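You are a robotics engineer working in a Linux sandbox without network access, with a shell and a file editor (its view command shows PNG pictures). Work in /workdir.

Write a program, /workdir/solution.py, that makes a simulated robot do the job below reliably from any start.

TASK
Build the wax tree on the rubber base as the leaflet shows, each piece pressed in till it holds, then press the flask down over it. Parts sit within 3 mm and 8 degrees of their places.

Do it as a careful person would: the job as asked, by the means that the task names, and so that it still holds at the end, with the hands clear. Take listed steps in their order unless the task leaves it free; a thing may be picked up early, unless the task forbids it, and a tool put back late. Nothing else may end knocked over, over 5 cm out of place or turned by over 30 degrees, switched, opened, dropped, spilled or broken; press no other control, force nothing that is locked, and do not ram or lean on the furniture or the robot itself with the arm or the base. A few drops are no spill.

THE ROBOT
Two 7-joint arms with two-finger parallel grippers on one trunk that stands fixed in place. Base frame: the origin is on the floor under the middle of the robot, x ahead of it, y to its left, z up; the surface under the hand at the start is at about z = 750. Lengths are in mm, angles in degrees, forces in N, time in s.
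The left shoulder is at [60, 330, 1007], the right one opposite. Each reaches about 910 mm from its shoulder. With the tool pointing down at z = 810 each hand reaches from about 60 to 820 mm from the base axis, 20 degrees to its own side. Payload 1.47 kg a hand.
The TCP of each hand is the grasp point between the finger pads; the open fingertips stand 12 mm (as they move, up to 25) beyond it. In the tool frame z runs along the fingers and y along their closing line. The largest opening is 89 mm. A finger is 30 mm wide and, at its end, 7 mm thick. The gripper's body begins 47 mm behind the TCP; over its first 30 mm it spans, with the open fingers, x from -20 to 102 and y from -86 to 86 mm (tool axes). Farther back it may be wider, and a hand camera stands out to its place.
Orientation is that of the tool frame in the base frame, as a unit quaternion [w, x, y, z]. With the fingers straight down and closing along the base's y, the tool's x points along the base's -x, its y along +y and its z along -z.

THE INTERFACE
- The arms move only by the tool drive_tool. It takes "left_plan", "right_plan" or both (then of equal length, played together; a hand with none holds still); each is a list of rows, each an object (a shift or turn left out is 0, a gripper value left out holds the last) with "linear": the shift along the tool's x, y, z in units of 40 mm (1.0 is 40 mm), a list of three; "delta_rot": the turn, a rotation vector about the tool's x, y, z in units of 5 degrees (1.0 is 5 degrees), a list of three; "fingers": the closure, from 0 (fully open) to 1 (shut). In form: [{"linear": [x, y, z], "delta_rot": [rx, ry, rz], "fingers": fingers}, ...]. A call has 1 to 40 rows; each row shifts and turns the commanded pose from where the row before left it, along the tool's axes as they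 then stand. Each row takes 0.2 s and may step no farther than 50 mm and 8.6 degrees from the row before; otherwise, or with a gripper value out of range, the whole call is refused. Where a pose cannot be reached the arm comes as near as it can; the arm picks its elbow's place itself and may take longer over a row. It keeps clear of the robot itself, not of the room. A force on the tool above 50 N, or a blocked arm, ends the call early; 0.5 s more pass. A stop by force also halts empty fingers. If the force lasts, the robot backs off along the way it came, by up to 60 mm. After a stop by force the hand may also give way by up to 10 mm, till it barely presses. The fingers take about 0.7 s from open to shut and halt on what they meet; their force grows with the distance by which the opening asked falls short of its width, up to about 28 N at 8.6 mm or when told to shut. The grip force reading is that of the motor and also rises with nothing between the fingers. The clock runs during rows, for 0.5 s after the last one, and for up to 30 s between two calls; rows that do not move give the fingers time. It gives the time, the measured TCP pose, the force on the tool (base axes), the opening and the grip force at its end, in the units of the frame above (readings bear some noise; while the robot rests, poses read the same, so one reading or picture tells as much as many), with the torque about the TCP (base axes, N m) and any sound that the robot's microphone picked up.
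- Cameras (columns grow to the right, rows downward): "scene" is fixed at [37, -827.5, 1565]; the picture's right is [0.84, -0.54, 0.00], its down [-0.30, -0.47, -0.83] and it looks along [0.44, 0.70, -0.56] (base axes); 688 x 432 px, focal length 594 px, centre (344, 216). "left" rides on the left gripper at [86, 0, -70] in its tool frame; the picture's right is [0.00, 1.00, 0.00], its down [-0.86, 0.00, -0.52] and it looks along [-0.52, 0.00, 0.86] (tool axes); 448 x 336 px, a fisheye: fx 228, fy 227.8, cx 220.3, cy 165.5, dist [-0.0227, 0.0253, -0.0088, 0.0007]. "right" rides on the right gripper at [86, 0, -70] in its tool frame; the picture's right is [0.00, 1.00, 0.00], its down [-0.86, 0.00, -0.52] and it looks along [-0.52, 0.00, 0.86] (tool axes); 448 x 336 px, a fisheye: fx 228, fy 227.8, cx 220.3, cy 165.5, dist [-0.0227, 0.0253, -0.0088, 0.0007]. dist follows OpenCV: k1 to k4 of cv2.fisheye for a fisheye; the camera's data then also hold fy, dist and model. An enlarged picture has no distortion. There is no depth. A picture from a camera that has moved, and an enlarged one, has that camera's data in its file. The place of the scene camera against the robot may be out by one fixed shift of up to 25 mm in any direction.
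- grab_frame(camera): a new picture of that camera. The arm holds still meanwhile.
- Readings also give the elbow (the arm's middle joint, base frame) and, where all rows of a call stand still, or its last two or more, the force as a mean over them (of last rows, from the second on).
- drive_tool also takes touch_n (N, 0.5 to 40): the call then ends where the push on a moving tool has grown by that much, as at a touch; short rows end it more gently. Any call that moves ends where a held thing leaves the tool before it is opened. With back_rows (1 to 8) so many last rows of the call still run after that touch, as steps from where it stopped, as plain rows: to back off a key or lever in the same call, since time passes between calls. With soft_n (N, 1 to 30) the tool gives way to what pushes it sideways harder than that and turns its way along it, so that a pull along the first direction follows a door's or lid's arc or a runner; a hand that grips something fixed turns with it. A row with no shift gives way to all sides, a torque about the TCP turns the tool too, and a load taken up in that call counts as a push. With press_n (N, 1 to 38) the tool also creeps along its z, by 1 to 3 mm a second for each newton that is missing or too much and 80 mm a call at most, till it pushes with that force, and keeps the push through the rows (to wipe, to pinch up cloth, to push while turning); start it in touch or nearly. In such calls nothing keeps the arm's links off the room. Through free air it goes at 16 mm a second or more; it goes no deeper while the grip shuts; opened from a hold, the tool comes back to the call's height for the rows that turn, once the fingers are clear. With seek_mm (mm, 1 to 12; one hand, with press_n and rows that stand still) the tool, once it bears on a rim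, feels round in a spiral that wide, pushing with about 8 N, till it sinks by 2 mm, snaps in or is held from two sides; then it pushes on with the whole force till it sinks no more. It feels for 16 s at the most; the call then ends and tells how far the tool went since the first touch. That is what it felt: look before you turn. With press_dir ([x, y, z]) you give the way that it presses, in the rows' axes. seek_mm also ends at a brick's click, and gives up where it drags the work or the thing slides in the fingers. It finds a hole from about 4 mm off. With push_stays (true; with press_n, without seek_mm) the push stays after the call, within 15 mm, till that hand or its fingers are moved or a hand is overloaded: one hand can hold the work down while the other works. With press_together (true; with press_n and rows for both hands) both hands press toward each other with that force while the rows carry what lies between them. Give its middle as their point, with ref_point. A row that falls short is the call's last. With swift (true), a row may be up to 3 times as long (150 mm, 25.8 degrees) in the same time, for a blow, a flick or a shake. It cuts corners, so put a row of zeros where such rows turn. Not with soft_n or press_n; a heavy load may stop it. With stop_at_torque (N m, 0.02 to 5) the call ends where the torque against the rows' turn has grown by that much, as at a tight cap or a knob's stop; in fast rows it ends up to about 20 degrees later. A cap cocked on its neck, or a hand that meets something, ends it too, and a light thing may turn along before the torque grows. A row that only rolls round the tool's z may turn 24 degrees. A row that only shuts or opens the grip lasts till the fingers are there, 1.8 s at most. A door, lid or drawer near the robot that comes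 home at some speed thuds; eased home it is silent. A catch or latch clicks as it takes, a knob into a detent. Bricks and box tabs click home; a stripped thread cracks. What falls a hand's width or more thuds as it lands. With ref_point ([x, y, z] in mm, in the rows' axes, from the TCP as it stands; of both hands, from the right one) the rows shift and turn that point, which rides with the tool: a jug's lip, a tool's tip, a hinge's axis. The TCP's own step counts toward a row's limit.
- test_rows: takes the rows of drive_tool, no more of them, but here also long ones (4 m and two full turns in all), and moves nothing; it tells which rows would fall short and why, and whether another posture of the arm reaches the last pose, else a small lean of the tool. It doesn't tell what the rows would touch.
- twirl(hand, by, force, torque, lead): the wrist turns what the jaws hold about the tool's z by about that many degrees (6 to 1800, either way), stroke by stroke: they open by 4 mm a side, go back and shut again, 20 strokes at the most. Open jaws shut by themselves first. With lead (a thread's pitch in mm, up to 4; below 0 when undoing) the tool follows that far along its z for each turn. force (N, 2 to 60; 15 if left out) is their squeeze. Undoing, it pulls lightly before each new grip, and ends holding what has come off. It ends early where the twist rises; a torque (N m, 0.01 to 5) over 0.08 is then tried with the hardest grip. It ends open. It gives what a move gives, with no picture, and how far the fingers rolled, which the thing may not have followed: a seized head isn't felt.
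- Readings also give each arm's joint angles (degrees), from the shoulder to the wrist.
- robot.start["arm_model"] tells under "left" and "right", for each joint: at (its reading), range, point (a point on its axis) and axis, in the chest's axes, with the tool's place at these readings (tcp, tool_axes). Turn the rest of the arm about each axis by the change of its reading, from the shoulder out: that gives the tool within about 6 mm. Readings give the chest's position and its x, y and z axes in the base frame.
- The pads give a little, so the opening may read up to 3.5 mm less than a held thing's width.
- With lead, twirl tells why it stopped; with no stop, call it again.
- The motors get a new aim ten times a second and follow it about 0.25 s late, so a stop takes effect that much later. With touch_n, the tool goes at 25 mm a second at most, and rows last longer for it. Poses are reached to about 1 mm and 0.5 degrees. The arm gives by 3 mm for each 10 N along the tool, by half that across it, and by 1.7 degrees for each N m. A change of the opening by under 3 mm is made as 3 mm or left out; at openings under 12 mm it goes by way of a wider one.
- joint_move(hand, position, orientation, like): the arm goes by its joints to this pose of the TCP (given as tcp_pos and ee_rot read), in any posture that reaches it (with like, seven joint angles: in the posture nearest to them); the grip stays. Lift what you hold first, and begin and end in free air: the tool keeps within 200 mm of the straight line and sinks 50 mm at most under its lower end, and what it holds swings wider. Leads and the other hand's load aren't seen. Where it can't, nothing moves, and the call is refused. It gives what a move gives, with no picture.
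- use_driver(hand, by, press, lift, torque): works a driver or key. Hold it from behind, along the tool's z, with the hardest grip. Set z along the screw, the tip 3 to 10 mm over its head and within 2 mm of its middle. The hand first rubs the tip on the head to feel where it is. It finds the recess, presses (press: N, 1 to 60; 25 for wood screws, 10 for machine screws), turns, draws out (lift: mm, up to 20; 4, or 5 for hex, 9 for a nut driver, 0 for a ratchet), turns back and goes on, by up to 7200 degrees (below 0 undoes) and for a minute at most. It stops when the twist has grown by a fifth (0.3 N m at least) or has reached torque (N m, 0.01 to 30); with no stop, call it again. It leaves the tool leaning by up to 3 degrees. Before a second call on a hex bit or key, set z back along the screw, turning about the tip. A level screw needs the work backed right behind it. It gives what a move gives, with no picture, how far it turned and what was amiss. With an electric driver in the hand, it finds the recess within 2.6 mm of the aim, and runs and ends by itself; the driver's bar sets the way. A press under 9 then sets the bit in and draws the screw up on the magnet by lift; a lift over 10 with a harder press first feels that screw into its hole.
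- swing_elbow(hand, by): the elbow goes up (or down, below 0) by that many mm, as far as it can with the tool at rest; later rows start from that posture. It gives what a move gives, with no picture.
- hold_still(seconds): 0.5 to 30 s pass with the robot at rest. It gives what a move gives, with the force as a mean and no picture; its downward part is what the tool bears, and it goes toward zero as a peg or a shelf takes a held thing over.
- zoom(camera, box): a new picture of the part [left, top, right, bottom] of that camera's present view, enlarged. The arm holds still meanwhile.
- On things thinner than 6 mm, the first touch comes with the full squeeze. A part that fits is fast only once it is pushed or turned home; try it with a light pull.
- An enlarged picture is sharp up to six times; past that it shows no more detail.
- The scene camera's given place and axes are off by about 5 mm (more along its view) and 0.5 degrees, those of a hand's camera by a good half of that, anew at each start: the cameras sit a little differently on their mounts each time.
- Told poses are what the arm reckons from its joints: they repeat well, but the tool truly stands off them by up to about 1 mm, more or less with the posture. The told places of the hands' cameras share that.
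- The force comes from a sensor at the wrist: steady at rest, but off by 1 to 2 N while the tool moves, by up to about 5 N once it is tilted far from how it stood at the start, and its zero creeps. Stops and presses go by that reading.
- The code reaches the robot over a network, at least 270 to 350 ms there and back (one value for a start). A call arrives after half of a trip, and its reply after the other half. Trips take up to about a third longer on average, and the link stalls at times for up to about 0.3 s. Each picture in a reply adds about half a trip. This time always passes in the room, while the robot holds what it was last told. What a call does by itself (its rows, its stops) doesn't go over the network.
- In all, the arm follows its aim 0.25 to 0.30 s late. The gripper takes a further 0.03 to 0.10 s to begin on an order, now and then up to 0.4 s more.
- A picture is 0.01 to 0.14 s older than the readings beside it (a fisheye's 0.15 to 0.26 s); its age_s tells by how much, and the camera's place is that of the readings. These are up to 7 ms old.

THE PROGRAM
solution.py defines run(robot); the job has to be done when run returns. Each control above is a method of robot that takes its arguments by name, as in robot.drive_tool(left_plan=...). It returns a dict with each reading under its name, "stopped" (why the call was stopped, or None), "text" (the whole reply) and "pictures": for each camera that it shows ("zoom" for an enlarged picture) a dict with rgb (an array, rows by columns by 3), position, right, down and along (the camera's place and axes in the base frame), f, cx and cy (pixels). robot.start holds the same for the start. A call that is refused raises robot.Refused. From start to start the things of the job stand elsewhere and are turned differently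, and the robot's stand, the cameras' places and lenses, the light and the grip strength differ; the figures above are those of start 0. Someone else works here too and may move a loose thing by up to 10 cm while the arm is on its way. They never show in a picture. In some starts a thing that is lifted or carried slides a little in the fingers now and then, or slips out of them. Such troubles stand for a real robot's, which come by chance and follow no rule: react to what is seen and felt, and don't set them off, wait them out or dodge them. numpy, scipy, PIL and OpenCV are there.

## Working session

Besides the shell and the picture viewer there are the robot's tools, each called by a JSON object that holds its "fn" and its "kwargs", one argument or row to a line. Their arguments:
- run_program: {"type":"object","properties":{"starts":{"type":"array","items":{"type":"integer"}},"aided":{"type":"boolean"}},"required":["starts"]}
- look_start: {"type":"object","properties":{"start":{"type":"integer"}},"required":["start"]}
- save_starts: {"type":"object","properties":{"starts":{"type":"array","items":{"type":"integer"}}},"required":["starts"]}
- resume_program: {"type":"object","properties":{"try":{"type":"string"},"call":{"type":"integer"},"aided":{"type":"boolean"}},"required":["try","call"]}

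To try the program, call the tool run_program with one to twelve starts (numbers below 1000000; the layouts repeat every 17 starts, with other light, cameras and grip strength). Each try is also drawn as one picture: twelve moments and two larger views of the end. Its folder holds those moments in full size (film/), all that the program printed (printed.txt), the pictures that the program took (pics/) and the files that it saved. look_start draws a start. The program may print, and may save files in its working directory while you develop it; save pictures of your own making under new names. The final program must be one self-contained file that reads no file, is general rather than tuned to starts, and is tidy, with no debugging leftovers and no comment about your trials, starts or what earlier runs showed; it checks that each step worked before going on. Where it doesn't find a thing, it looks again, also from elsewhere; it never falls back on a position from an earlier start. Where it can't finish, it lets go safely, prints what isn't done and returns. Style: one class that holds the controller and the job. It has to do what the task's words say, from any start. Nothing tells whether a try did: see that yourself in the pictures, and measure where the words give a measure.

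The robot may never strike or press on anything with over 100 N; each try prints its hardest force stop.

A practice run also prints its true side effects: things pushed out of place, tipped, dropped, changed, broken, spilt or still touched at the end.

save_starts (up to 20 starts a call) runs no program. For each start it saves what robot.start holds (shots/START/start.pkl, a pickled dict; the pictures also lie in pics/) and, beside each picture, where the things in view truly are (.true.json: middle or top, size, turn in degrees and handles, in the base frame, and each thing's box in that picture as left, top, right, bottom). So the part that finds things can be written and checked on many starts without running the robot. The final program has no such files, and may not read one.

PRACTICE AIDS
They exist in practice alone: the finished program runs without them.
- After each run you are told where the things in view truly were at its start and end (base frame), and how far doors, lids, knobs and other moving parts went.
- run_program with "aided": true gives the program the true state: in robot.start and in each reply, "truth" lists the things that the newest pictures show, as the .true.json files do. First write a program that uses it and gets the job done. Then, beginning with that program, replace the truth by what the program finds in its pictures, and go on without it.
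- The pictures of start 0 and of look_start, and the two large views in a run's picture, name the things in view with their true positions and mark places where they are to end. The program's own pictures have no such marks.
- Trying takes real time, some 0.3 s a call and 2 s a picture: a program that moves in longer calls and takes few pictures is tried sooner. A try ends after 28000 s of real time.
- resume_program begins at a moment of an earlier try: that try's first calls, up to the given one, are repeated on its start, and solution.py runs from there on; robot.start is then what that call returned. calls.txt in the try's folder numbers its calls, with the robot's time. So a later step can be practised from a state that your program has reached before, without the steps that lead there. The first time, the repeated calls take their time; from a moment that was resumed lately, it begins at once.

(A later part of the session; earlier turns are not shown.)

```bash
cd /workdir && cat src/e1_control.py src/e2_map.py
```

```text
# ---------------------------------------------------------------- the controller and the job

BUILD_ORDER = ['base', 'stem', 'red tier', *['band'] * 5, 'yellow tier', *['signet'] * 5, 'dome', 'flask']
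CUPS = [apply(turn(Z, yaw), CUP_CIRCLE * X) + (CUP_HEIGHT - PEG_DEPTH) * Z for yaw in (0, 72, -72, 144, -144)]
# For each part the earlier one that bears it, and its place on that.
SEATS = [None, (0, 7.5 * Z), (0, 37.5 * Z), *((2, cup) for cup in CUPS), (2, 46.4 * Z), *((8, cup) for cup in CUPS),
         (8, (46.2 - PEG_DEPTH) * Z), (0, 6 * Z)]
# How far each kind of part goes into its seat.
DEPTHS = {'stem': 16.5, 'red tier': 10, 'yellow tier': 10, 'flask': 15, **dict.fromkeys(RINGS, PEG_DEPTH)}
# How far above its seat a part stands before it is pressed in.
LOOSE = 1.5
# How far above a seat's mouth a part is lined up with it.
HOVER = 2.5
CRUISE_HEIGHT = TABLE + 215
LOOK_HEIGHT = TABLE + 320
SURVEY_HEIGHT = TABLE + 330
# Camera places (x, y) and elevations from which the whole table shows.
SURVEY = {'right': [(620, -180, 87), (450, -180, 105)],
          'left': [(620, 90, 87), (450, 90, 105), (450, 360, 105), (620, 360, 87)]}
SURVEY_OFFSETS = [(0, 0, 0), (45, -70, -30), (-40, 70, -30)]
ATTEMPTS = 9
TOUCH = 3.0
PRESSES = (16, 24, 34)
TREE_MATCH = 0.4
LEAST_EASE = 2.0
LEAST_ROOM = 0.4
LEAST_SCORE = {'black': 0.3, 'red': 0.25, 'yellow': 0.22, 'green': 0.25, 'blue': 0.1, 'pink': 0.25, 'grey': 0.3}


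class WaxTreeBuilder:
    """Drives both arms, keeps track of what lies on the table, and does the job."""

    def __init__(self, robot):
        self.robot = robot
        self.hands = [Record(name=name, side=side, arm=read_arm(robot.start, name), lens=robot.start['pictures'][name], mount=np.eye(4),
                             balance=np.ones(3), calibrated=False, load=None, station=None)
                      for name, side in (('left', 1), ('right', -1))]
        self.wall = 480.0
        self.front = 620.0
        self.leaflet = None
        self.wood = np.zeros(MAP.shape[:2])
        self.things = []
        self.tree = None
        self.snags = []
        self.read(robot.start)

    # ------------------------------------------------------------ moving

    def other(self, hand):
        return self.hands[hand is self.hands[0]]

    def read(self, reply):
        for hand in self.hands:
            if f'{hand.name}_tcp_pos' in reply:
                rotation = Rotation.from_quat(np.roll(reply[f'{hand.name}_ee_rot'], -1)).as_matrix()
                hand.pose = frame(rotation, reply[f'{hand.name}_tcp_pos'])
                hand.joints = np.array(reply[f'{hand.name}_joint angles'])
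                hand.opening = reply[f'{hand.name}_opening']
                hand.force = np.array(reply[f'{hand.name}_contact_force'])
        return reply

    def drive(self, hand, rows, **options):
        reply = self.read(self.robot.drive_tool(**{f'{hand.name}_plan': rows}, **options))
        if hand.load and 'snap' in str(reply.get('heard')):
            hand.load.home = True
        return reply

    def glide(self, hand, *targets, step=35.0, **options):
        """Moves the tool along straight lines; tells whether it went all the way."""
        rows, pose = [], hand.pose
        for target in targets:
            change = difference(pose, target)
            count = int(max(np.linalg.norm(change[:3]) / step, np.linalg.norm(change[3:]) / 7)) + 1
            for _ in range(count):
                along, about = (change / count).reshape(2, 3) @ pose[:3, :3]
                rows.append({'linear': (along / 40).tolist(), 'delta_rot': (about / 5).tolist()})
                pose = nudged(pose, change / count)
        rows.append({'linear': [0, 0, 0]})
        return not any(self.drive(hand, rows[first:first + 40], **options)['stopped'] for first in range(0, len(rows), 40))

    def set_opening(self, hand, opening):
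        self.drive(hand, [{'fingers': float(np.clip(1 - opening / FULL_OPENING, 0, 1))}])

    def extremes(self, hand, pose):
        """The outermost points of the hand and its load at a tool pose."""
        points = hand_corners(pose[None], hand.opening)[0]
        return np.vstack([points, apply(pose @ hand.load.grip, hand.load.shape.points)]) if hand.load else points

    def gate(self, hand, pose):
        """A pose in free air over the given one, drawn in from the leaflet, the wall and the end of the reach."""
        outward = (pose[:3, 3] - 250 * pose[:3, 2] - hand.arm.points[0]) * [1, 1, 0]
        spot = pose[:3, 3] - unit(outward) * max(np.linalg.norm(outward) - 560, 0)
        spot[2] += max(CRUISE_HEIGHT - self.extremes(hand, pose)[:, 2].min(), 0)
        return frame(pose[:3, :3], np.minimum(spot, [self.front, self.wall - 140, np.inf]))

    def swing(self, hand, target, joints, splits=3):
        """Goes by the joints to a pose in free air; by halves where the way would dip, stray or is refused."""
        like = solve_arm(hand.arm, target[None], [joints])[0][0]
        path = np.linspace(hand.joints, like, 11)
        tools = arm_chain(hand.arm, path)[2]
        points = np.vstack([self.extremes(hand, tool) for tool in tools])
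        if not splits or (points[:, 2].min() > CRUISE_HEIGHT - 30 and np.all(points[:, :2] < [self.front + 110, self.wall - 20])):
            quaternion = np.roll(Rotation.from_matrix(target[:3, :3]).as_quat(), 1)
            try:
                return not self.read(self.robot.joint_move(hand=hand.name, position=target[:3, 3].tolist(),
                                                           orientation=quaternion.tolist(), like=like.tolist()))['stopped']
            except self.robot.Refused:
                if not splits:
                    return False
        return self.swing(hand, self.gate(hand, tools[5]), path[5], splits - 1) and self.swing(hand, target, like, splits - 1)

    def cruise(self, hand, target, joints=None):
        """Goes up and across to the gate of a pose, in the posture that leads down to those joint angles."""
        if joints is None:
            joints = postures(hand.arm, target[None], self.wall)[0][0]
        leave, hand.station = self.gate(hand, hand.pose), None
        risen = np.abs(difference(hand.pose, leave)).max() < 5 or self.glide(hand, between(hand.pose, leave), leave)
        return risen and self.swing(hand, self.gate(hand, target), joints)

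    def come_down(self, hand, target):
        return self.glide(hand, between(target, hand.pose), target)

    def travel(self, hand, target, joints=None):
        return self.cruise(hand, target, joints) and self.come_down(hand, target)

    def lower(self, hand, distance, step=0.7):
        """Lowers the hand gently by that far at the most; tells whether it touched something."""
        count = int(np.clip(np.ceil(distance / step), 1, 38))
        rows = [{'linear': (-hand.pose[2, :3] * distance / count / 40).tolist()}] * count
        return bool(self.drive(hand, rows, touch_n=TOUCH)['stopped'])

    def park(self, hand):
        if hand.station != 'parked' and self.travel(hand, shift((330, hand.side * 370, CRUISE_HEIGHT + 60)) @ turn(X, 180)):
            hand.station = 'parked'

    # ------------------------------------------------------------ looking

    def look(self, hand, spot, size):
        """An enlarged picture, so many mm wide, round a spot."""
        lens = hand.lens
        local = apply(inverse(hand.pose @ CAMERA), spot)
        outward = np.radians(angle_between(local, Z)) * local[:2] / (np.linalg.norm(local[:2]) + 1e-9)
        half = np.clip(lens['f'] * np.arctan(size / 2 / np.linalg.norm(local)), 28, 160)
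        middle = np.clip([lens['cx'], lens['cy']] + lens['f'] * outward, half, lens['rgb'].shape[1::-1] - half)
        box = np.int32(np.r_[middle - half, middle + half]).tolist()
        picture = self.robot.zoom(camera=hand.name, box=box)['pictures']['zoom']
        axes = Rotation.from_matrix(np.c_[picture['right'], picture['down'], picture['along']]).as_matrix()
        told = frame(axes, picture['position'])
        view = make_view(picture, told @ hand.mount, hand.balance)
        view.tool = hand.pose = told @ inverse(CAMERA)
        screen_off(view, hand_screens(view.tool, hand.opening, 7) + hand_screens(self.other(hand).pose, self.other(hand).opening))
        return view

    def calibrate(self, hand):
        """Balances the camera's colours on the table, and finds its place on the hand from the fingertips."""
        view = self.look(hand, apply(hand.pose @ CAMERA, 300 * Z), 600)
        spots = at_height(view, pixel_grid(view), TABLE)
        red, blue = np.median(view.hue[(np.abs(spots[..., 0] - 580) < 90) & view.free], axis=0)
        hand.balance = hand.balance / 3 / np.array([red, 1 - red - blue, blue])
        self.set_opening(hand, 20)
        view = self.look(hand, apply(hand.pose, 12 * Z), 70)
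        view.screens, view.doubt, told = [], 3.0, view.pose
        fit([body([(finger_shape(hand.opening), np.eye(4))], view.tool, 0)], [view], (4, 3, 2, 1.2, 0.7, 0.5))
        hand.mount = hand.mount @ inverse(told) @ view.pose
        hand.calibrated = True

    def leaflet_screens(self):
        return [] if self.leaflet is None else [(self.leaflet @ turn(Y, LEAFLET_LEAN), *LEAFLET_BOX)]

    def fixed_screens(self):
        """The leaflet and the tree: what shows there is no loose part."""
        standing = [(shape, self.tree.pose @ pose) for shape, pose in self.tree.parts[1:]] if self.tree else []
        standing += [(thing.shape, thing.pose) for thing in self.things if thing.seat]
        return self.leaflet_screens() + [(pose, shape.points.min(axis=0) - 4, shape.points.max(axis=0) + 4) for shape, pose in standing]

    def sightings(self, view, flask):
        """The loose things that a view shows."""
        screen_off(view, self.fixed_screens())
        wanted = self.wanted()
        colours = {SHAPES[kind].colour for kind in wanted if kind in RESTING}
        seen = [recognise(view, colour, patch) for colour in sorted(colours) for patch in patches(view, colour)]
        seen += [find_flask(view)] if flask else []
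        seen += [find_base(view)] if 'base' in wanted else []
        return [thing for thing in seen if thing.kind in wanted and thing.score > LEAST_SCORE[thing.shape.colour]]

    def wanted(self):
        """The kinds of the parts that are still loose."""
        return BUILD_ORDER[len(self.tree.parts) if self.tree else 0:]

    def sweep(self, offset):
        """Pictures of the whole table."""
        views = []
        for hand in self.hands[::-1]:
            self.park(self.other(hand))
            for x, y, elevation in SURVEY[hand.name]:
                eye = np.minimum(np.add((x, y, SURVEY_HEIGHT), offset), [np.inf, self.wall - 120, np.inf])
                self.travel(hand, gaze_pose(eye, 0, elevation))
                if not hand.calibrated:
                    self.calibrate(hand)
                self.set_opening(hand, FULL_OPENING)
                views.append(self.look(hand, apply(hand.pose @ CAMERA, 300 * Z), 600))
        return views

    def survey(self):
        """Makes the map anew, and looks again from elsewhere while a part is missing from it."""
        views, seen, seated = [], [], [thing for thing in self.things if thing.seat]
        for offset in SURVEY_OFFSETS:
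            latest = self.sweep(offset)
            views += latest
            self.leaflet = find_leaflet(views)
            if self.leaflet is not None:
                self.front = apply(self.leaflet, [(0, -LEAFLET_WIDTH / 2, 0), (0, LEAFLET_WIDTH / 2, 0)])[:, 0].min() - 50
            seen += [thing for view in latest for thing in self.sightings(view, flask=True)]
            self.wall = find_wall(views)
            wood, shown = np.sum([wood_in(view) for view in views], axis=0)
            self.wood = wood / np.maximum(shown, 1)
            self.things = list(seated)
            for thing in sorted(seen, key=lambda thing: -thing.score):
                alike = [other for other in self.things if other.shape.colour == thing.shape.colour]
                if (sum(other.kind == thing.kind for other in alike) < self.wanted().count(thing.kind)
                        and all(np.linalg.norm((middle(other) - middle(thing))[:2]) > 22 for other in alike)):
                    self.things.append(thing)
            if len(self.things) == len(self.wanted()):
                return

    def refresh(self, view, flask):
        """Renews the part of the map that a view shows."""
        def shown(thing, margin):
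            pixels = project(view, apply(thing.pose, thing.shape.skin[::10]))[0]
            return in_picture(view, pixels, margin).all() and sample(np.float32(view.free), pixels).mean() > 0.7

        def outdated(thing):
            if thing.kind == 'flask' or thing.seat:
                return flask and not thing.seat
            return shown(thing, 25) or any(other.shape.colour == thing.shape.colour
                                           and np.linalg.norm(middle(other) - middle(thing)) < 20 for other in seen)

        seen = [thing for thing in self.sightings(view, flask) if shown(thing, 0)]
        self.things = seen + [thing for thing in self.things if not outdated(thing)]
        wood, cells = wood_in(view)
        self.wood[cells] = wood[cells]
        for thing in seen:
            self.settle(thing, view)

    def settle(self, thing, view):
        """Slides a thing along the line of sight till it rests on the table or a board, where it nearly does."""
        cell = np.int32(np.clip(np.round((middle(thing) - MAP[0, 0])[:2] / MAP_CELL), 0, np.array(MAP.shape[:2]) - 1))
        on_board = board_cells(self.wood)[tuple(cell)]
        rests = TABLE + (5 if thing.kind == 'band' and thing.pose[2, 2] > 0.7 else BOARD_HEIGHT) * on_board
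        if 'tier' in thing.kind:
            rests = TABLE + BOARD_HEIGHT * (lowest(thing) > TABLE + BOARD_HEIGHT / 2)
            if abs(rests - lowest(thing)) > 5 or 5 < angle_between(thing.pose[:3, 2], Z) < 45:
                return
        ray = middle(thing) - view.pose[:3, 3]
        thing.pose = shift(ray * (rests - lowest(thing)) / ray[2]) @ thing.pose

    def best_lookout(self, hand, tools, merit):
        """Of these poses for looking, the best that is in reach and clear of everything, with its joint angles."""
        other = self.other(hand)
        joints, comfort = postures(hand.arm, tools, self.wall)
        (own, radii), (others, _) = arm_balls(hand.arm, joints), arm_balls(other.arm, other.joints[None])
        apart = (np.linalg.norm(own[:, :, None] - others, axis=3) - radii[:, None] - radii).min(axis=(1, 2))
        merit = merit + np.minimum(comfort, 15) + 0.1 * np.minimum(apart, 70) - 0.02 * np.abs(joints - hand.joints).max(axis=1)
        merit[(comfort < 0) | (apart < 20) | (self.room(tools, FULL_OPENING, self.obstacles(), 30) < 25)] = -np.inf
        return (tools[merit.argmax()], joints[merit.argmax()]) if np.isfinite(merit.max()) else None

    def go_and_look(self, hand, tools, merit):
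        lookout = self.best_lookout(hand, tools, merit)
        if not (lookout and self.travel(hand, *lookout)):
            return False
        if not hand.load and hand.opening < FULL_OPENING - 5:
            self.set_opening(hand, FULL_OPENING)
        return True

    def overlook(self, hand, spot, aside=0):
        """Takes the hand's camera to a place over a spot, at least so far aside; tells whether it could."""
        eyes = [(np.array([*spot[:2], LOOK_HEIGHT]) - apply(turn(Z, azimuth), away * X), azimuth)
                for away in (0, 60, 130, 200) if away >= aside for azimuth in range(0, 360, 30)]
        tools = np.array([gaze_pose(eye, azimuth, 90 - angle_between(spot - eye, -Z)) for eye, azimuth in eyes])
        return self.go_and_look(hand, tools, -0.05 * np.linalg.norm([eye - spot for eye, _ in eyes], axis=1))

    def watch(self, hand, tool):
        """Takes the other hand's camera to where it will see the lower end of this hand's load, with the tool there."""
        spot, things = apply(tool @ hand.load.grip, 4 * Z), cKDTree(self.obstacles())
        own_sight, tools, merit = unit(spot - (tool @ CAMERA)[:3, 3]), [], []
        for azimuth, elevation in itertools.product(range(0, 360, 15), (22, 32, 42)):
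            way = (turn(Z, azimuth) @ turn(Y, elevation))[:3, 0]
            ray = spot - np.arange(4, 200, 3)[:, None] * way
            gap = min(things.query(ray)[0].min(), clearance(tool[None], hand.opening, ray)[0], 6)
            across = np.linalg.norm(np.cross(way, own_sight))
            if gap < 2.5 or across < 0.5:
                continue
            for distance, (aside, steeper) in itertools.product((240, 310, 390), ((0, 0), (0, 15), (-28, 8), (28, 8))):
                tools.append(gaze_pose(spot - distance * way, azimuth + aside + 180, 180 - elevation - steeper))
                merit.append(2 * gap + 20 * across - 0.04 * distance - 0.2 * elevation - 0.1 * abs(aside))
        if tools and self.go_and_look(self.other(hand), np.array(tools), np.array(merit)):
            self.other(hand).station = 'watching'

    def obstacles(self, without=None):
        """Points all over what stands on the table."""
        clouds = [apply(thing.pose, thing.shape.skin) for thing in self.things if thing is not without]
        boards = board_cells(self.wood)
        rims = boards & ~(cv2.erode(np.uint8(boards), np.ones((3, 3))) > 0)
        clouds += [MAP[boards]] + [MAP[rims] - depth * Z for depth in (4, 8, 12)]
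        if self.tree:
            clouds += [apply(self.tree.pose @ pose, shape.skin) for shape, pose in self.tree.parts]
        return np.vstack(clouds)

    def room(self, tools, opening, points, most=6.0):
        """For each tool pose the least distance from the hand to the points, the table, the leaflet and the wall."""
        corners = hand_corners(tools, opening, first=4)
        least = np.minimum(corners[..., 2] - TABLE - 3, self.wall - 15 - corners[..., 1]).min(axis=1)
        if self.leaflet is not None:
            face = apply(inverse(self.leaflet @ turn(Y, LEAFLET_LEAN)), hand_corners(tools, opening))
            least = np.minimum(least, np.max([-10 - face[..., 0], np.abs(face[..., 1]) - LEAFLET_WIDTH / 2 - 60], axis=0).min(axis=1))
        near = np.linalg.norm(points - tools[:, :3, 3].mean(axis=0), axis=1) < 330 + np.ptp(tools[:, :3, 3], axis=0).max()
        free = least > 0
        least[free] = np.minimum(least[free], clearance(tools[free], opening, points[near], most))
        return least
```

```bash
cd /workdir && cat src/e3_plan.py src/e4_handle.py
```

```text
    # ------------------------------------------------------------ planning

    def plan(self, thing, goals, choose=grasps):
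        """The best hand and grasp to take a thing from where it lies to one of the goal poses; None if there is none."""
        ways = choose(thing)
        if not ways:
            return None
        tools = np.array([way.tool for way in ways])
        others, own = self.obstacles(without=thing), apply(thing.pose, thing.shape.skin)
        room = self.swept_room([tools @ shift(-back * Z) for back in (0, 15, 35)], ways[0].opening, np.vstack([others, own]))
        usable = np.flatnonzero((room > LEAST_ROOM) & (clearance(tools, ways[0].width + 2, own) > 0))
        options = []
        for hand in self.hands if len(usable) else []:
            taking, comfort = self.working_postures(hand, tools[usable])
            merit = np.array([ways[index].merit for index in usable]) + room_merit(room[usable])
            option = self.placing(hand, thing.kind, inverse(thing.pose) @ tools[usable], ways[0].width, goals, others, merit, comfort)
            if option:
                options.append(Record(**vars(option), grasp=ways[usable[option.index]], choose=choose,
                                      taking=taking[option.index], room=room[usable[option.index]]))
        return max(options, key=lambda option: option.merit + 1.5 * option.hand.side, default=None)

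    def placing(self, hand, kind, holds, width, goals, points, merit=(0,), comfort=(90,)):
        """The best of the ways to bring a part, with the tool at one of these holds on it, to one of the goals."""
        hold, goal = (index.ravel() for index in np.indices((len(holds), len(goals))))
        places = goals[goal] @ holds[hold]
        fitting = (places[:, 2, 2] < 0.05) & (places[:, 2, 0] > -0.55) & (np.take(comfort, hold) >= LEAST_EASE)
        hold, goal, places = hold[fitting], goal[fitting], places[fitting]
        if not len(places):
            return None
        room = self.swept_room([places, shift(12 * Z) @ places, places @ shift(-15 * Z)], release_opening(width), points)
        merit = np.take(merit, hold) + room_merit(room)
        ranked = np.flatnonzero(room > LEAST_ROOM)
        ranked = ranked[np.argsort(-merit[ranked], kind='stable')]
        for batch in (ranked[first:first + 120] for first in range(0, len(ranked), 120)):
            joints, easy = self.working_postures(hand, places[batch], 170 if kind == 'flask' else 70)
            easy = np.minimum(easy, np.take(comfort, hold[batch]))
            total = np.where(easy >= LEAST_EASE, merit[batch] + 0.3 * np.minimum(easy, 15), -np.inf)
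            if np.isfinite(total.max()):
                best = batch[total.argmax()]
                return Record(hand=hand, index=hold[best], goal=goals[goal[best]], putting=joints[total.argmax()],
                              merit=total.max(), there=room[best], comfort=easy[total.argmax()])
        return None

    def swept_room(self, stages, opening, points):
        """The least room that each tool pose has over the stages of its way."""
        least = np.full(len(stages[0]), np.inf)
        for tools in stages:
            free = least > 0
            if free.any():
                least[free] = np.minimum(least[free], self.room(tools[free], opening, points))
        return least

    def working_postures(self, hand, tools, rise=70):
        """Postures for these poses, and their ease there and a little higher up."""
        joints, comfort = postures(hand.arm, tools, self.wall)
        higher, reached = solve_arm(hand.arm, shift(rise * Z) @ tools, joints, 12)
        return joints, np.minimum(comfort, np.where(reached, ease(hand.arm, higher, self.wall), -1000))

    def ease_from_above(self, spot, yaws):
        """For each yaw how easily a hand comes down on a spot with its fingers closing along that yaw."""
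        pitches = np.array([0, 15, 30] * 2)
        tools = np.array([shift(spot) @ turn(Z, yaw + side) @ turn(Y, pitch) @ turn(Y, 180)
                          for yaw in yaws for side, pitch in zip([90] * 3 + [-90] * 3, pitches)])
        comfort = np.max([self.working_postures(hand, tools)[1] + 2 * hand.side for hand in self.hands], axis=0)
        comfort = np.minimum(comfort, self.room(tools, 20, np.zeros((1, 3)), 30))
        return (np.minimum(comfort, 15).reshape(len(yaws), -1) - 0.1 * pitches).max(axis=1)

    def best_heading(self):
        """The heading of the tree that is nearest to the leaflet's and has all its cups within easy reach."""
        yaws = np.arange(-90, 90, 10)
        comfort = np.min([self.ease_from_above(apply(self.tree.pose, cup + 135 * Z), yaws) for cup in CUPS], axis=0)
        return yaws[np.argmax(comfort - 0.03 * np.abs(yaws))]

    def seat(self, number):
        """The pose, on the base, of the part of that number."""
        bearer, place = SEATS[number]
        return self.tree.parts[bearer][1] @ shift(place)

    def seats(self, number, period):
        """The poses of a part in the seat of that number, turned by each multiple of the period."""
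        return np.array([self.tree.pose @ self.seat(number) @ turn(Z, yaw) for yaw in range(0, 360, period)])

    def rests(self, kind, number):
        """The poses in which a part may be left loosely in a seat, to be taken again from above."""
        goals = shift(min(DEPTHS[kind] / 3, 6) * Z) @ self.seats(number, 15)
        if kind not in RINGS:
            return goals
        comfort = self.ease_from_above(goals[0, :3, 3] + 45 * Z, [heading(goal[:3, 0]) for goal in goals])
        return goals[comfort >= min(comfort.max() - 2, 8)]

    def routes(self, thing):
        """The moves that bring a thing on, the best first: their aim, seat, grasps and goal poses."""
        kind, number = thing.kind, len(self.tree.parts)
        if stands(thing):
            homes = self.seats(number, max(thing.shape.period, 15))
            if thing.seat == number:
                yield 'home', number, grasps, homes[[np.argmax(homes[:, :3, 0] @ thing.pose[:3, 0])]]
            yield 'home', number, grasps, homes
        if thing.seat:
            return
        spares = [later for later in range(len(SEATS) - 1, number, -1) if SEATS[later][0] == SEATS[number][0] and kind in RINGS]
        for seat in [number] * (kind != 'flask') + [later for later in spares if BUILD_ORDER[later] in RINGS]:
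            for choose in [grasps] + [rough_grasps] * bool(stands(thing)):
                yield 'seat', seat, choose, self.rests(kind, seat)
        if not (kind in RINGS and stands(thing)):
            for choose in (grasps, rough_grasps, peg_grasps):
                yield 'table', None, choose, self.free_places(thing)

    def route(self, thing):
        """The plan for a thing's next move; None if it has none."""
        for aim, seat, choose, goals in self.routes(thing):
            plan = self.plan(thing, goals, choose)
            if plan:
                return Record(**vars(plan), aim=aim, seat=seat, goals=goals)
        return None

    def free_places(self, thing):
        """Poses of a thing as it lies, or of the flask on end, on clear spots of the table that both hands reach."""
        points = self.obstacles(without=thing)
        nearest = MAP[board_cells(self.wood)][:, 0].min(initial=520) + 30
        spots = np.array([(x, y, TABLE) for x in np.arange(max(nearest, 380), 660, 20) for y in range(-200, 330, 20)])
        gaps = cKDTree(points[::3, :2]).query(spots[:, :2])[0]
        merit = np.minimum(gaps, 85) - 0.05 * np.linalg.norm(spots[:, :2] - (500, 100), axis=1)
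        merit[np.linalg.norm((spots - middle(thing))[:, :2], axis=1) < 30] -= 25
        level = shift([*-middle(thing)[:2], -lowest(thing)]) @ thing.pose
        poses = [turn(Z, yaw - heading(thing.pose[:3, 2])) @ level for yaw in (0, -40, 40)]
        if thing.kind == 'flask':
            poses = [turn(Z, yaw) @ end for yaw in range(0, 360, 30) for end in FLASK_ENDS]
        goals = []
        for _ in range(3):
            spot = spots[merit.argmax()]
            merit[np.linalg.norm(spots - spot, axis=1) < 70] = -np.inf
            goals += [shift(spot) @ pose for pose in poses]
        return np.array(goals)

    # ------------------------------------------------------------ watching the work

    def held_body(self, hand, doubt, slide=(0, 0, 0)):
        """The hand's load, as a body that may have slid or swung between the pads by so much."""
        load = hand.load
        centre = hand.pose @ shift(load.spot + slide)
        return body([(load.shape, shift(-load.spot) @ load.grip)], centre, doubt * load.play, centre[:3, :3])

    def holds(self, hand):
        return hand.load is not None and hand.opening > hand.load.width / 2

    def note_grip(self, hand, held, views):
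        """Notes the load's fitted pose, after a wider search if that fits badly; tells whether the load was found."""
        if not self.holds(hand):
            return False
        if held.match < 0.55:
            guesses = [self.held_body(hand, 4, (x, 0, z)) for x in (-7, 0, 7) for z in (-16, -8, 0, 8)]
            for guess in guesses:
                fit([guess, body(self.tree.parts, self.tree.pose, 0)], views, narrowing(8))
            held = max([held, *guesses], key=lambda guess: guess.match + 0.08 * (guess is held))
        if held.match > 0.35:
            hand.load.grip = inverse(hand.pose) @ held.pose @ held.parts[0][1]
        return held.match > 0.35

    def examine(self, hand):
        """Finds how the load sits between the fingers; tells whether it is still there."""
        load = hand.load
        view = self.look(hand, apply(hand.pose @ load.grip, load.shape.middle), 3 * load.shape.middle[2] + 10)
        held = self.held_body(hand, 1)
        fit([held], [view], narrowing(4))
        return self.note_grip(hand, held, [view])

    def fit_tree(self, views, doubt, others=()):
        """Fits the tree, which may have slid by so much, along with other bodies; tells whether it is there."""
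        tree = self.tree
        before = tree.pose
        tree.pose, tree.doubt = upright(before, [*before[:2, 3], TABLE]), np.array([doubt, doubt, 0.3, 0.1, 0.1, doubt])
        seated = [thing for thing in self.things if thing.seat]
        for thing in seated:
            thing.doubt = np.array([doubt, doubt, 0.5, 3, 3, 8])
        fit([tree, *seated, *others], views, narrowing(3 * doubt))
        for thing in seated:
            thing.pose = upright(thing.pose, apply(tree.pose @ self.seat(thing.seat), LOOSE * Z))
        return tree.match > TREE_MATCH

    def sight_up(self, hand, size, doubt):
        """Fits the load and the tree in this hand's picture and the watching hand's; tells whether both are there."""
        spot, watcher = (hand.pose @ hand.load.grip)[:3, 3], self.other(hand)
        views = [self.look(hand, spot, size)]
        if watcher.station == 'watching':
            views.append(self.look(watcher, spot, size))
            views[1].doubt = 3
            fit([body(self.tree.parts, self.tree.pose, 0)], views[1:], narrowing(8))
        held = self.held_body(hand, 1.5)
        there = self.fit_tree(views, doubt, [held])
        views[-1].doubt = 0
        return there and self.note_grip(hand, held, views)

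    def tree_stays(self, hand):
        """Whether the tree is still in its place, as far as the loaded hand's camera can tell."""
        view = self.look(hand, apply(self.tree.pose, 50 * Z), 200)
        return self.fit_tree([view], 4, [self.held_body(hand, 0)]) or self.tree.count < 80

    def search_tree(self, hands):
        """Looks from above for the tree, which may have been moved and turned; tells whether it was found."""
        before = self.tree.pose
        for hand, offset in itertools.product(hands, SURVEY_OFFSETS):
            spot = before[:3, 3] + np.multiply(offset, [1, 1, 0])
            self.park(self.other(hand))
            if not self.overlook(hand, spot):
                continue
            view = self.look(hand, spot, 420)
            screen_off(view, self.leaflet_screens())
            found = upright(before, find_base(view).pose[:3, 3])
            guesses = [body(self.tree.parts, found @ turn(Z, yaw), (3, 3, 0.3, 0.1, 0.1, 6)) for yaw in range(-180, 180, 12)]
            for guess in guesses:
                fit([guess], [view], (5, 3, 2))
            best = max(guesses, key=lambda guess: guess.match - 3e-4 * abs(difference(before, guess.pose)[5]))
            if best.match > 0.5:
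                for thing in self.things:
                    thing.pose = best.pose @ inverse(before) @ thing.pose if thing.seat else thing.pose
                self.tree.pose = best.pose
                return self.fit_tree([self.look(hand, apply(best.pose, 50 * Z), 200)], 2)
        return False

    def sight_thing(self, hand, thing, doubt):
        """Fits a thing afresh in a close picture; tells whether it still is about where it was."""
        before, view = thing.pose, self.look(hand, middle(thing), 3 * thing.shape.middle[2] + 20 + 40 * bool(thing.seat))
        if thing.seat:
            return self.fit_tree([view], doubt) and thing.match > 0.4
        thing.doubt = doubt * np.array([1, 1, 2, 3, 3, 3])
        fit([thing], [view], narrowing(4 * doubt))
        self.settle(thing, view)
        return thing.match > 0.5 and np.abs(difference(before, thing.pose)).max() < 15

    # ------------------------------------------------------------ handling

    def pick(self, thing, plan):
        """Shuts the fingers on a thing as planned; tells whether they hold it."""
        hand, grasp = plan.hand, plan.grasp
        self.park(self.other(hand))
        if not self.cruise(hand, grasp.tool @ shift(-45 * Z), plan.taking):
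            return False
        self.set_opening(hand, grasp.opening)
        if not self.come_down(hand, grasp.tool @ shift(-45 * Z)):
            return False
        for back, doubt in ((15, 2), (2 * grasp.rests, 0.7)):
            if not self.sight_thing(hand, thing, doubt):
                return False
            grasp = min(plan.choose(thing), key=lambda other: np.abs(difference(grasp.tool, other.tool)).sum())
            self.glide(hand, grasp.tool @ shift(-back * Z), step=4, touch_n=TOUCH)
            if apply(inverse(grasp.tool), hand.pose[:3, 3])[2] < -back - 2:
                self.glide(hand, hand.pose @ shift(-30 * Z), step=8)
                return False
        if grasp.rests:
            self.lower(hand, 5, step=0.5)
        spot = apply(inverse(hand.pose), grasp.spot) * [1, 0, 1]
        grip = shift(spot - apply(inverse(grasp.tool), grasp.spot)) @ inverse(grasp.tool) @ thing.pose
        self.set_opening(hand, 0)
        play = np.array([1, 0.1, 1, 0.3, 3, 0.3] if thing.kind in RINGS and grasp.width < 15 else [1, 0.3, 1, 3, 3, 3])
        hand.load = Record(kind=thing.kind, shape=thing.shape, width=grasp.width, spot=spot, grip=grip, play=play,
                           first_grip=grip, source=thing.pose, home=False)
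        self.things = [other for other in self.things if other is not thing]
        return self.holds(hand)

    def lift(self, hand):
        """Lifts the load clear and sees how it sits; tells whether it came along."""
        return self.glide(hand, shift(25 * Z) @ hand.pose, step=5) and self.examine(hand)

    def twist(self, hand, goal):
        """Turns a load that stands in its seat to the goal's yaw; tells whether there was room for that."""
        now = hand.pose @ hand.load.grip
        axis, yaw = shift(now[:3, 3]), wrapped(heading(goal[:3, 0]) - heading(now[:3, 0]))
        tools = np.array([axis @ turn(Z, part) @ inverse(axis) @ hand.pose for part in np.linspace(0, yaw, int(abs(yaw) / 6.5) + 2)[1:]])
        joints, reached = solve_arm(hand.arm, tools, [hand.joints] * len(tools))
        return (reached.all() and ease(hand.arm, joints, self.wall).min() > 0
                and self.room(tools, hand.opening, self.obstacles()).min() > 0 and self.glide(hand, *tools))

    def insert(self, hand, number, goal, joints):
        """Brings the load into a seat, as far as the goal or as it goes without force; tells whether it is in."""
        load, place = hand.load, inverse(self.tree.pose) @ goal
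        depth = self.seat(number)[2, 3] + DEPTHS[load.kind] - place[2, 3]

        def over(height):
            return shift((depth + height) * Z) @ self.tree.pose @ place @ inverse(load.grip)

        def fits():
            return (np.linalg.norm(difference(hand.pose, over(0))[3:]) < 12
                    and self.room(over(-depth)[None], release_opening(load.width), self.obstacles())[0] > -0.5)

        heights = ([155, 100, 45, 6] if load.kind == 'flask' else [20, 6]) + [HOVER] * 4
        if not (self.cruise(hand, over(heights[0]), joints) and self.tree_stays(hand) and self.come_down(hand, over(heights[0]))):
            return False
        self.watch(hand, over(HOVER))
        for above, below in zip(heights, heights[1:]):
            if not (self.sight_up(hand, 80 + 2 * above + 80 * (load.kind == 'flask'), 2 if above > 6 else 1) and fits()):
                return False
            miss = difference(hand.pose @ load.grip, over(above) @ load.grip)
            if not self.glide(hand, over(above), over(below), step=5, touch_n=TOUCH):
                return False
            if above == HOVER and np.abs(miss[:2]).max() < 0.5 and abs(miss[2]) < 1.5:
                break
        self.lower(hand, HOVER + depth)
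        return load.home or self.sight_up(hand, 90 + 80 * (load.kind == 'flask'), 1.7) and self.sits(hand, number)

    def sits(self, hand, number):
        """Whether the load's lower end is well down in the seat of that number."""
        offset = (inverse(self.tree.pose @ self.seat(number)) @ hand.pose @ hand.load.grip)[:3, 3]
        return np.hypot(*offset[:2]) < 3 and -3 < offset[2] < DEPTHS[hand.load.kind] - 3

    def push(self, hand, force):
        """Pushes the load straight down with that force; tells whether it has snapped home."""
        self.drive(hand, [{}] * 10, press_n=force, press_dir=(-hand.pose[2, :3]).tolist())
        return hand.load.home

    def press(self, hand):
        return hand.load.home or any(self.push(hand, force) for force in PRESSES)

    def release(self, hand):
        """Opens the fingers a little and draws them back."""
        self.set_opening(hand, release_opening(hand.load.width))
        hand.load = None
        self.glide(hand, hand.pose @ shift(-30 * Z), step=8)

    def set_down(self, hand, goal, joints):
        """Puts the load on the table; tells whether it got there."""
        load = hand.load

        def over(height):
            tool = goal @ inverse(load.grip)
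            return shift((TABLE + height - self.extremes(hand, tool)[:, 2].min()) * Z) @ tool

        if not self.travel(hand, over(25), joints):
            return False
        if self.examine(hand) and np.linalg.norm(difference(hand.pose, over(25))[3:]) < 20:
            self.glide(hand, over(25), over(8), step=5, touch_n=TOUCH)
        self.lower(hand, 35)
        self.things.append(thing_at(load.kind, hand.pose @ load.grip, 1))
        self.release(hand)
        return True

    def recover(self, hand):
        """Frees the hand after a move that failed; what it still holds is put on the table."""
        load = hand.load
        if self.holds(hand):
            goals = self.free_places(thing_at(load.kind, load.source, 1))
            for grip in (load.grip, load.first_grip):
                way = self.placing(hand, load.kind, inverse(grip)[None], load.width, goals, self.obstacles())
                if way and self.set_down(hand, way.goal @ inverse(grip) @ load.grip, way.putting):
                    return
            if self.set_down(hand, load.source @ inverse(load.first_grip) @ load.grip, None):
                return
        if load:
            self.things.append(thing_at(load.kind, laid(load.kind, hand.pose[:3, 3], 0, 90), 1))
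            self.release(hand)
```

```bash
cd /workdir && cat src/e5_job.py dev/harness.py dev/presspics.py; cat lg.sh bad.sh sh.sh mk.sh ed.py
```

```text
    # ------------------------------------------------------------ the job

    def locate(self, kind):
        """A loose thing of that kind, freshly seen from close by; None if it isn't where the map has it."""
        def snags(thing):
            return sum(np.linalg.norm(middle(thing) - spot) < 25 for spot in self.snags)

        thing = min((thing for thing in self.things if thing.kind == kind), key=lambda thing: (not thing.seat, snags(thing), -middle(thing)[1]))
        if thing.seat:
            return thing
        spot, known = middle(thing), self.things
        for hand in self.hands[::1 if spot[1] > -80 else -1]:
            self.park(self.other(hand))
            if self.overlook(hand, spot, aside=130 * (kind == 'flask')):
                for size in (420,) if kind == 'flask' else (190, 420):
                    self.refresh(self.look(hand, spot, size), flask=kind == 'flask')
                    seen = [other for other in self.things if other.kind == kind and not any(other is old for old in known)]
                    if seen:
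                        return min(seen, key=lambda other: np.linalg.norm(middle(other) - spot))
                break
        self.things = [other for other in self.things if other is not thing]
        return None

    def carry(self, hand, plan):
        """Lifts the load and brings it to a goal of the plan; tells whether it got there."""
        places = inverse(self.tree.pose) @ np.array([plan.goal, *plan.goals])
        for _ in range(4):
            if not self.lift(hand):
                return False
            if self.tree.match <= TREE_MATCH and plan.aim != 'table' and not self.search_tree([self.other(hand), hand]):
                return False
            self.park(self.other(hand))
            load, goals = hand.load, self.tree.pose @ places
            way = self.placing(hand, load.kind, inverse(load.grip)[None], load.width, goals, self.obstacles())
            if not way and np.abs(difference(load.first_grip, load.grip)).max() > 5:
                return False
            goal, joints = (way.goal, way.putting) if way else (goals[0], plan.putting)
            if plan.aim == 'table':
                return self.set_down(hand, goal, joints)
            if self.insert(hand, plan.seat, goal, joints):
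                return True
        self.lift(hand)
        return False

    def move(self, thing, plan):
        """Carries out one move of a thing; tells whether that went as planned."""
        hand, number = plan.hand, len(self.tree.parts)
        if not (self.pick(thing, plan) and (thing.seat == number and self.twist(hand, plan.goal) or self.carry(hand, plan))):
            return False
        if plan.aim == 'table':
            return True
        snapped = plan.aim == 'home' and self.press(hand)
        pose = upright(hand.pose @ hand.load.grip, apply(self.tree.pose @ self.seat(plan.seat), LOOSE * Z))
        self.release(hand)
        part = thing_at(thing.kind, pose, 1)
        part.seat, part.parts = plan.seat, [(sunk(part.shape, DEPTHS[part.kind] * ('tier' not in part.kind)), np.eye(4))]
        self.things.append(part)
        there = self.sight_thing(hand, part, 1)
        if snapped or not there:
            self.things.pop()
        if snapped:
            yaw = heading(part.pose[:3, 0]) - heading(self.tree.pose[:3, 0])
            self.tree.parts.append((part.parts[0][0], upright(turn(Z, wrapped(yaw, part.shape.period)), self.seat(number)[:3, 3])))
        return snapped or there and plan.aim == 'seat'

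    def start_tree(self, base):
        self.things = [thing for thing in self.things if thing is not base]
        self.tree = body([(SHAPES['base'], np.eye(4))], shift([*base.pose[:2, 3], TABLE]), 1)
        self.tree.pose, self.tree.match = self.tree.pose @ turn(Z, self.best_heading()), base.match

    def add_part(self):
        """Puts the next part in its place; tells whether it is home."""
        left, kind = len(self.wanted()), self.wanted()[0]
        for _ in range(ATTEMPTS):
            if not any(thing.kind == kind for thing in self.things):
                self.survey()
                continue
            thing = self.locate(kind)
            if thing and kind == 'base':
                self.start_tree(thing)
            elif thing:
                plan = self.route(thing)
                if not (plan and self.move(thing, plan)):
                    self.snags.append(middle(thing))
                    if plan:
                        self.recover(plan.hand)
            if len(self.wanted()) < left:
                return True
        return False

    def build(self):
        """Does the job as far as it can be done, and leaves the hands empty and clear."""
        while self.wanted() and self.add_part():
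            pass
        for hand in self.hands:
            self.park(hand)
        if self.wanted():
            print('Not done; still to be put in:', ', '.join(self.wanted()))
        else:
            print('The tree is built and the flask is pressed down over it.')


def run(robot):
    WaxTreeBuilder(robot).build()


import time, pickle, traceback, sys
np.set_printoptions(precision=1, suppress=True, linewidth=170)
LOG = open('log.txt', 'w'); LOG2 = open('log2.txt', 'w')
STATE = Record(t=0, n=0, truth=[], pics=0, save=True, calls=0, depth=0)
def say(*a):
    print('[%d %.0f]' % (STATE.calls, STATE.t) + ' ' * STATE.depth, *a, file=LOG); LOG.flush()
def overlay_save(view, placed, tag, back=0):
    k = 2
    im = cv2.resize(view.rgb[:, :, ::-1].copy(), None, fx=k, fy=k, interpolation=cv2.INTER_CUBIC)
    for o in (outlines(view, placed) if placed else []):
        if len(o[0]):
            for u, v in project(view, o[0])[0]: cv2.circle(im, (int((u + .5) * k), int((v + .5) * k)), 1, (255, 255, 0), -1)
    cv2.putText(im, tag, (130, 28), 0, .9, (0, 255, 255), 2)
    cv2.imwrite('o%04d.jpg' % (STATE.calls + back), im, [1, 85])
def watch(robot):
    for name in ('drive_tool', 'joint_move', 'zoom', 'grab_frame', 'hold_still', 'swing_elbow'):
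        def wrap(f, name=name):
            def g(**k):
                try: r = f(**k)
                except robot.Refused as e:
                    say('!! REFUSED', name, str(e)[:300]); raise
                STATE.calls += 1; STATE.splits = 0; STATE.t = r.get('time_s', STATE.t); STATE.last = r
                print(STATE.calls, name, *['%s %s o%s F%s M%s' % (h[0], r[h + '_tcp_pos'], r[h + '_opening'], r[h + '_contact_force'], r[h + '_moment']) for h in ('left', 'right') if h + '_tcp_pos' in r and (h + '_plan' in k or k.get('hand') == h)], k.get('press_n', ''), file=LOG2, flush=True)
                if r.get('truth'): STATE.truth = r['truth']
                if r.get('stopped'):
                    s = r['stopped']; say(*(('touch', s[11:17]) if 'as much as was asked' in s else ('!! stopped', name, s[:160])))
                if k.get('seek_mm'): say('SEEK', r['text'][:r['text'].find('time_s')][-300:].replace('\n', ' '))
                for line in r.get('text', '').split('\n'):
                    if 'sound' in line.lower() or 'heard' in line.lower(): say(line[:200], k.get('press_n', ''), [(x, r[x]) for x in r if 'hear' in x or 'sound' in x])
                return r
            return g
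        setattr(robot, name, wrap(getattr(robot, name)))
def describe(t):
    return '%s %s tilt %.0f s%.2f m%.2f' % (t.kind, middle(t), angle_between(t.pose[:3, 2], Z), t.score, t.match)
_fit = fit
def fit(bodies, views, reaches=(3, 2, 1.2, 0.7, 0.5)):
    who = sys._getframe(1).f_code.co_name
    if who == 'fit_tree': who = sys._getframe(2).f_code.co_name
    before = [b.pose for b in bodies]
    _fit(bodies, views, reaches)
    if who == 'note_grip': say('guess m%.2f %s' % (bodies[0].match, (difference(before[0], bodies[0].pose).reshape(2, 3) @ bodies[0].axes).ravel()))
    elif who not in ('recognise', 'calibrate', 'search_tree', 'find_base') and any(b.doubt.any() for b in bodies):
        if STATE.save:
            for k, v in enumerate(views): overlay_save(v, [(s, b.pose @ p) for b in bodies for s, p in b.parts], who, k + 1 - len(views))
        say('fit', who, *['| m%.2f n%d %s' % (b.match, b.count, ' '.join('%.1f' % x for x in (difference(p, b.pose).reshape(2, 3) @ b.axes).ravel())) for b, p in zip(bodies, before) if b.doubt.any()])
def trace(b, *names):
    for name in names:
        def wrap(f, name=name):
            def g(*a, **k):
                t = time.time(); STATE.depth += 1; r = f(*a, **k); STATE.depth -= 1
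                h = [x for x in a if any(x is y for y in b.hands)] or [x.hand for x in a if hasattr(x, 'hand')]
                extra = '%s %s o%.1f F%s' % (h[0].name[0], h[0].pose[:3, 3], h[0].opening, h[0].force) if h else ''
                if h and h[0].load and b.tree and name in ('lower', 'push', 'sits'):
                    extra += ' tip%s' % (inverse(b.tree.pose) @ h[0].pose @ h[0].load.grip)[:3, 3]
                if name == 'watch': w = b.other(a[0]); extra = '%s eye %s' % (w.station, (w.pose @ CAMERA)[:3, 3] - (a[1] @ a[0].load.grip)[:3, 3])
                if name == 'survey': extra = 'missing %d wall %.0f front %.0f' % (len(b.wanted()) - len(b.things), b.wall, b.front)
                if name == 'locate' and r: extra = describe(r)
                if name == 'route':
                    extra = a[0].kind + ('' if r is None else ' %s %s %s %s room %.1f %.1f ease %.0f z%s take%s put%s' % (r.aim, r.seat, r.choose.__name__, r.hand.name, r.room, r.there, r.comfort, (r.goal @ inverse(a[0].pose) @ r.grasp.tool)[:3, 2], np.int32(r.taking), np.int32(r.putting)))
                say(name, '!! False' if r is not None and not isinstance(r, Record) and not r and name not in ('lower', 'twist', 'push') else r if isinstance(r, (bool, np.bool_, str, type(None))) else '', extra, '(%.0fs)' % (time.time() - t))
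                return r
            return g
        setattr(b, name, wrap(getattr(b, name)))
def checkpoints(b):
    def wrap(f):
        def g(*a):
            if len(b.snags) >= globals().get('MOST_SNAGS', 3): raise RuntimeError('snags')
            pickle.dump({k: v for k, v in vars(b).items() if k != 'robot' and not callable(v)}, open('state_%d.pkl' % STATE.calls, 'wb'))
            say('=== part', len(b.tree.parts) if b.tree else 0, a[0]); return f(*a)
        return g
    b.locate = wrap(b.locate)
TRACED = 'route locate survey pick lift twist insert press lower set_down move search_tree recover push sits watch'.split()
def run(robot):
    watch(robot)
    try:
        if 'RESUME' in globals():
            b = object.__new__(WaxTreeBuilder); vars(b).update(pickle.loads(RESUME[1])); b.robot = robot; STATE.calls = RESUME[0]
        else: b = WaxTreeBuilder(robot)
        trace(b, *[n for n in TRACED if hasattr(b, n)]); checkpoints(b)
        if 'experiment' in globals(): experiment(b)
        else: b.build()
    except Exception:
        say('!! ERROR', 'snags' if 'Error: snags' in traceback.format_exc() else traceback.format_exc()[-700:])
    say('END')
_press = WaxTreeBuilder.press
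_push = WaxTreeBuilder.push
def snap_pic(self, hand, tag):
    w = self.other(hand)
    if w.station == 'watching':
        v = self.look(w, apply(self.tree.pose, 70 * Z), 190); overlay_save(v, [], tag)
def press(self, hand):
    if self.other(hand).station != 'watching': self.watch(hand, shift(12 * Z) @ hand.pose)
    snap_pic(self, hand, 'before'); return _press(self, hand)
def push(self, hand, force):
    r = _push(self, hand, force); snap_pic(self, hand, 'push %d' % force); return r
WaxTreeBuilder.press, WaxTreeBuilder.push = press, push
#!/bin/bash
# ./lg.sh RUN -> compact log
grep -v "fit \|touch row\|lower \|lift True\|pick True\|insert True\|=== \|heard: snap\|twist True\|press True" /workdir/runs/$1/log.txt | cut -c1-${2:-190}
#!/bin/bash
# ./bad.sh RUN [context] -> only the trouble lines
grep -B${2:-0} "!!\|survey\|route None" /workdir/runs/$1/log.txt | grep -v "^--" | cut -c1-${3:-170}
#!/bin/bash
# ./sh.sh RUN cols width call... -> v/m.jpg
cd /workdir; r=$1; c=$2; w=$3; shift 3; f=""; for n in "$@"; do f="$f $(printf runs/$r/o%04d.jpg $n)"; done; python3 mont.py v/m.jpg $c $w $f
#!/bin/bash
# ./mk.sh [dev file]  -> solution.py
cd /workdir; cat src/*.py "$@" > solution.py
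def sub(path, old, new, count=1):
    path='/workdir/src/'+path+'.py' if '/' not in path else '/workdir/'+path
    s=open(path).read(); assert old in s, (path, old); open(path,'w').write(s.replace(old,new,count))
def span(path, first, nxt, new):
    path='/workdir/src/'+path+'.py' if '/' not in path else '/workdir/'+path
    s=open(path).read(); a=s.index(first); b=s.index(nxt,a+1) if nxt else len(s); open(path,'w').write(s[:a]+new+s[b:])
```

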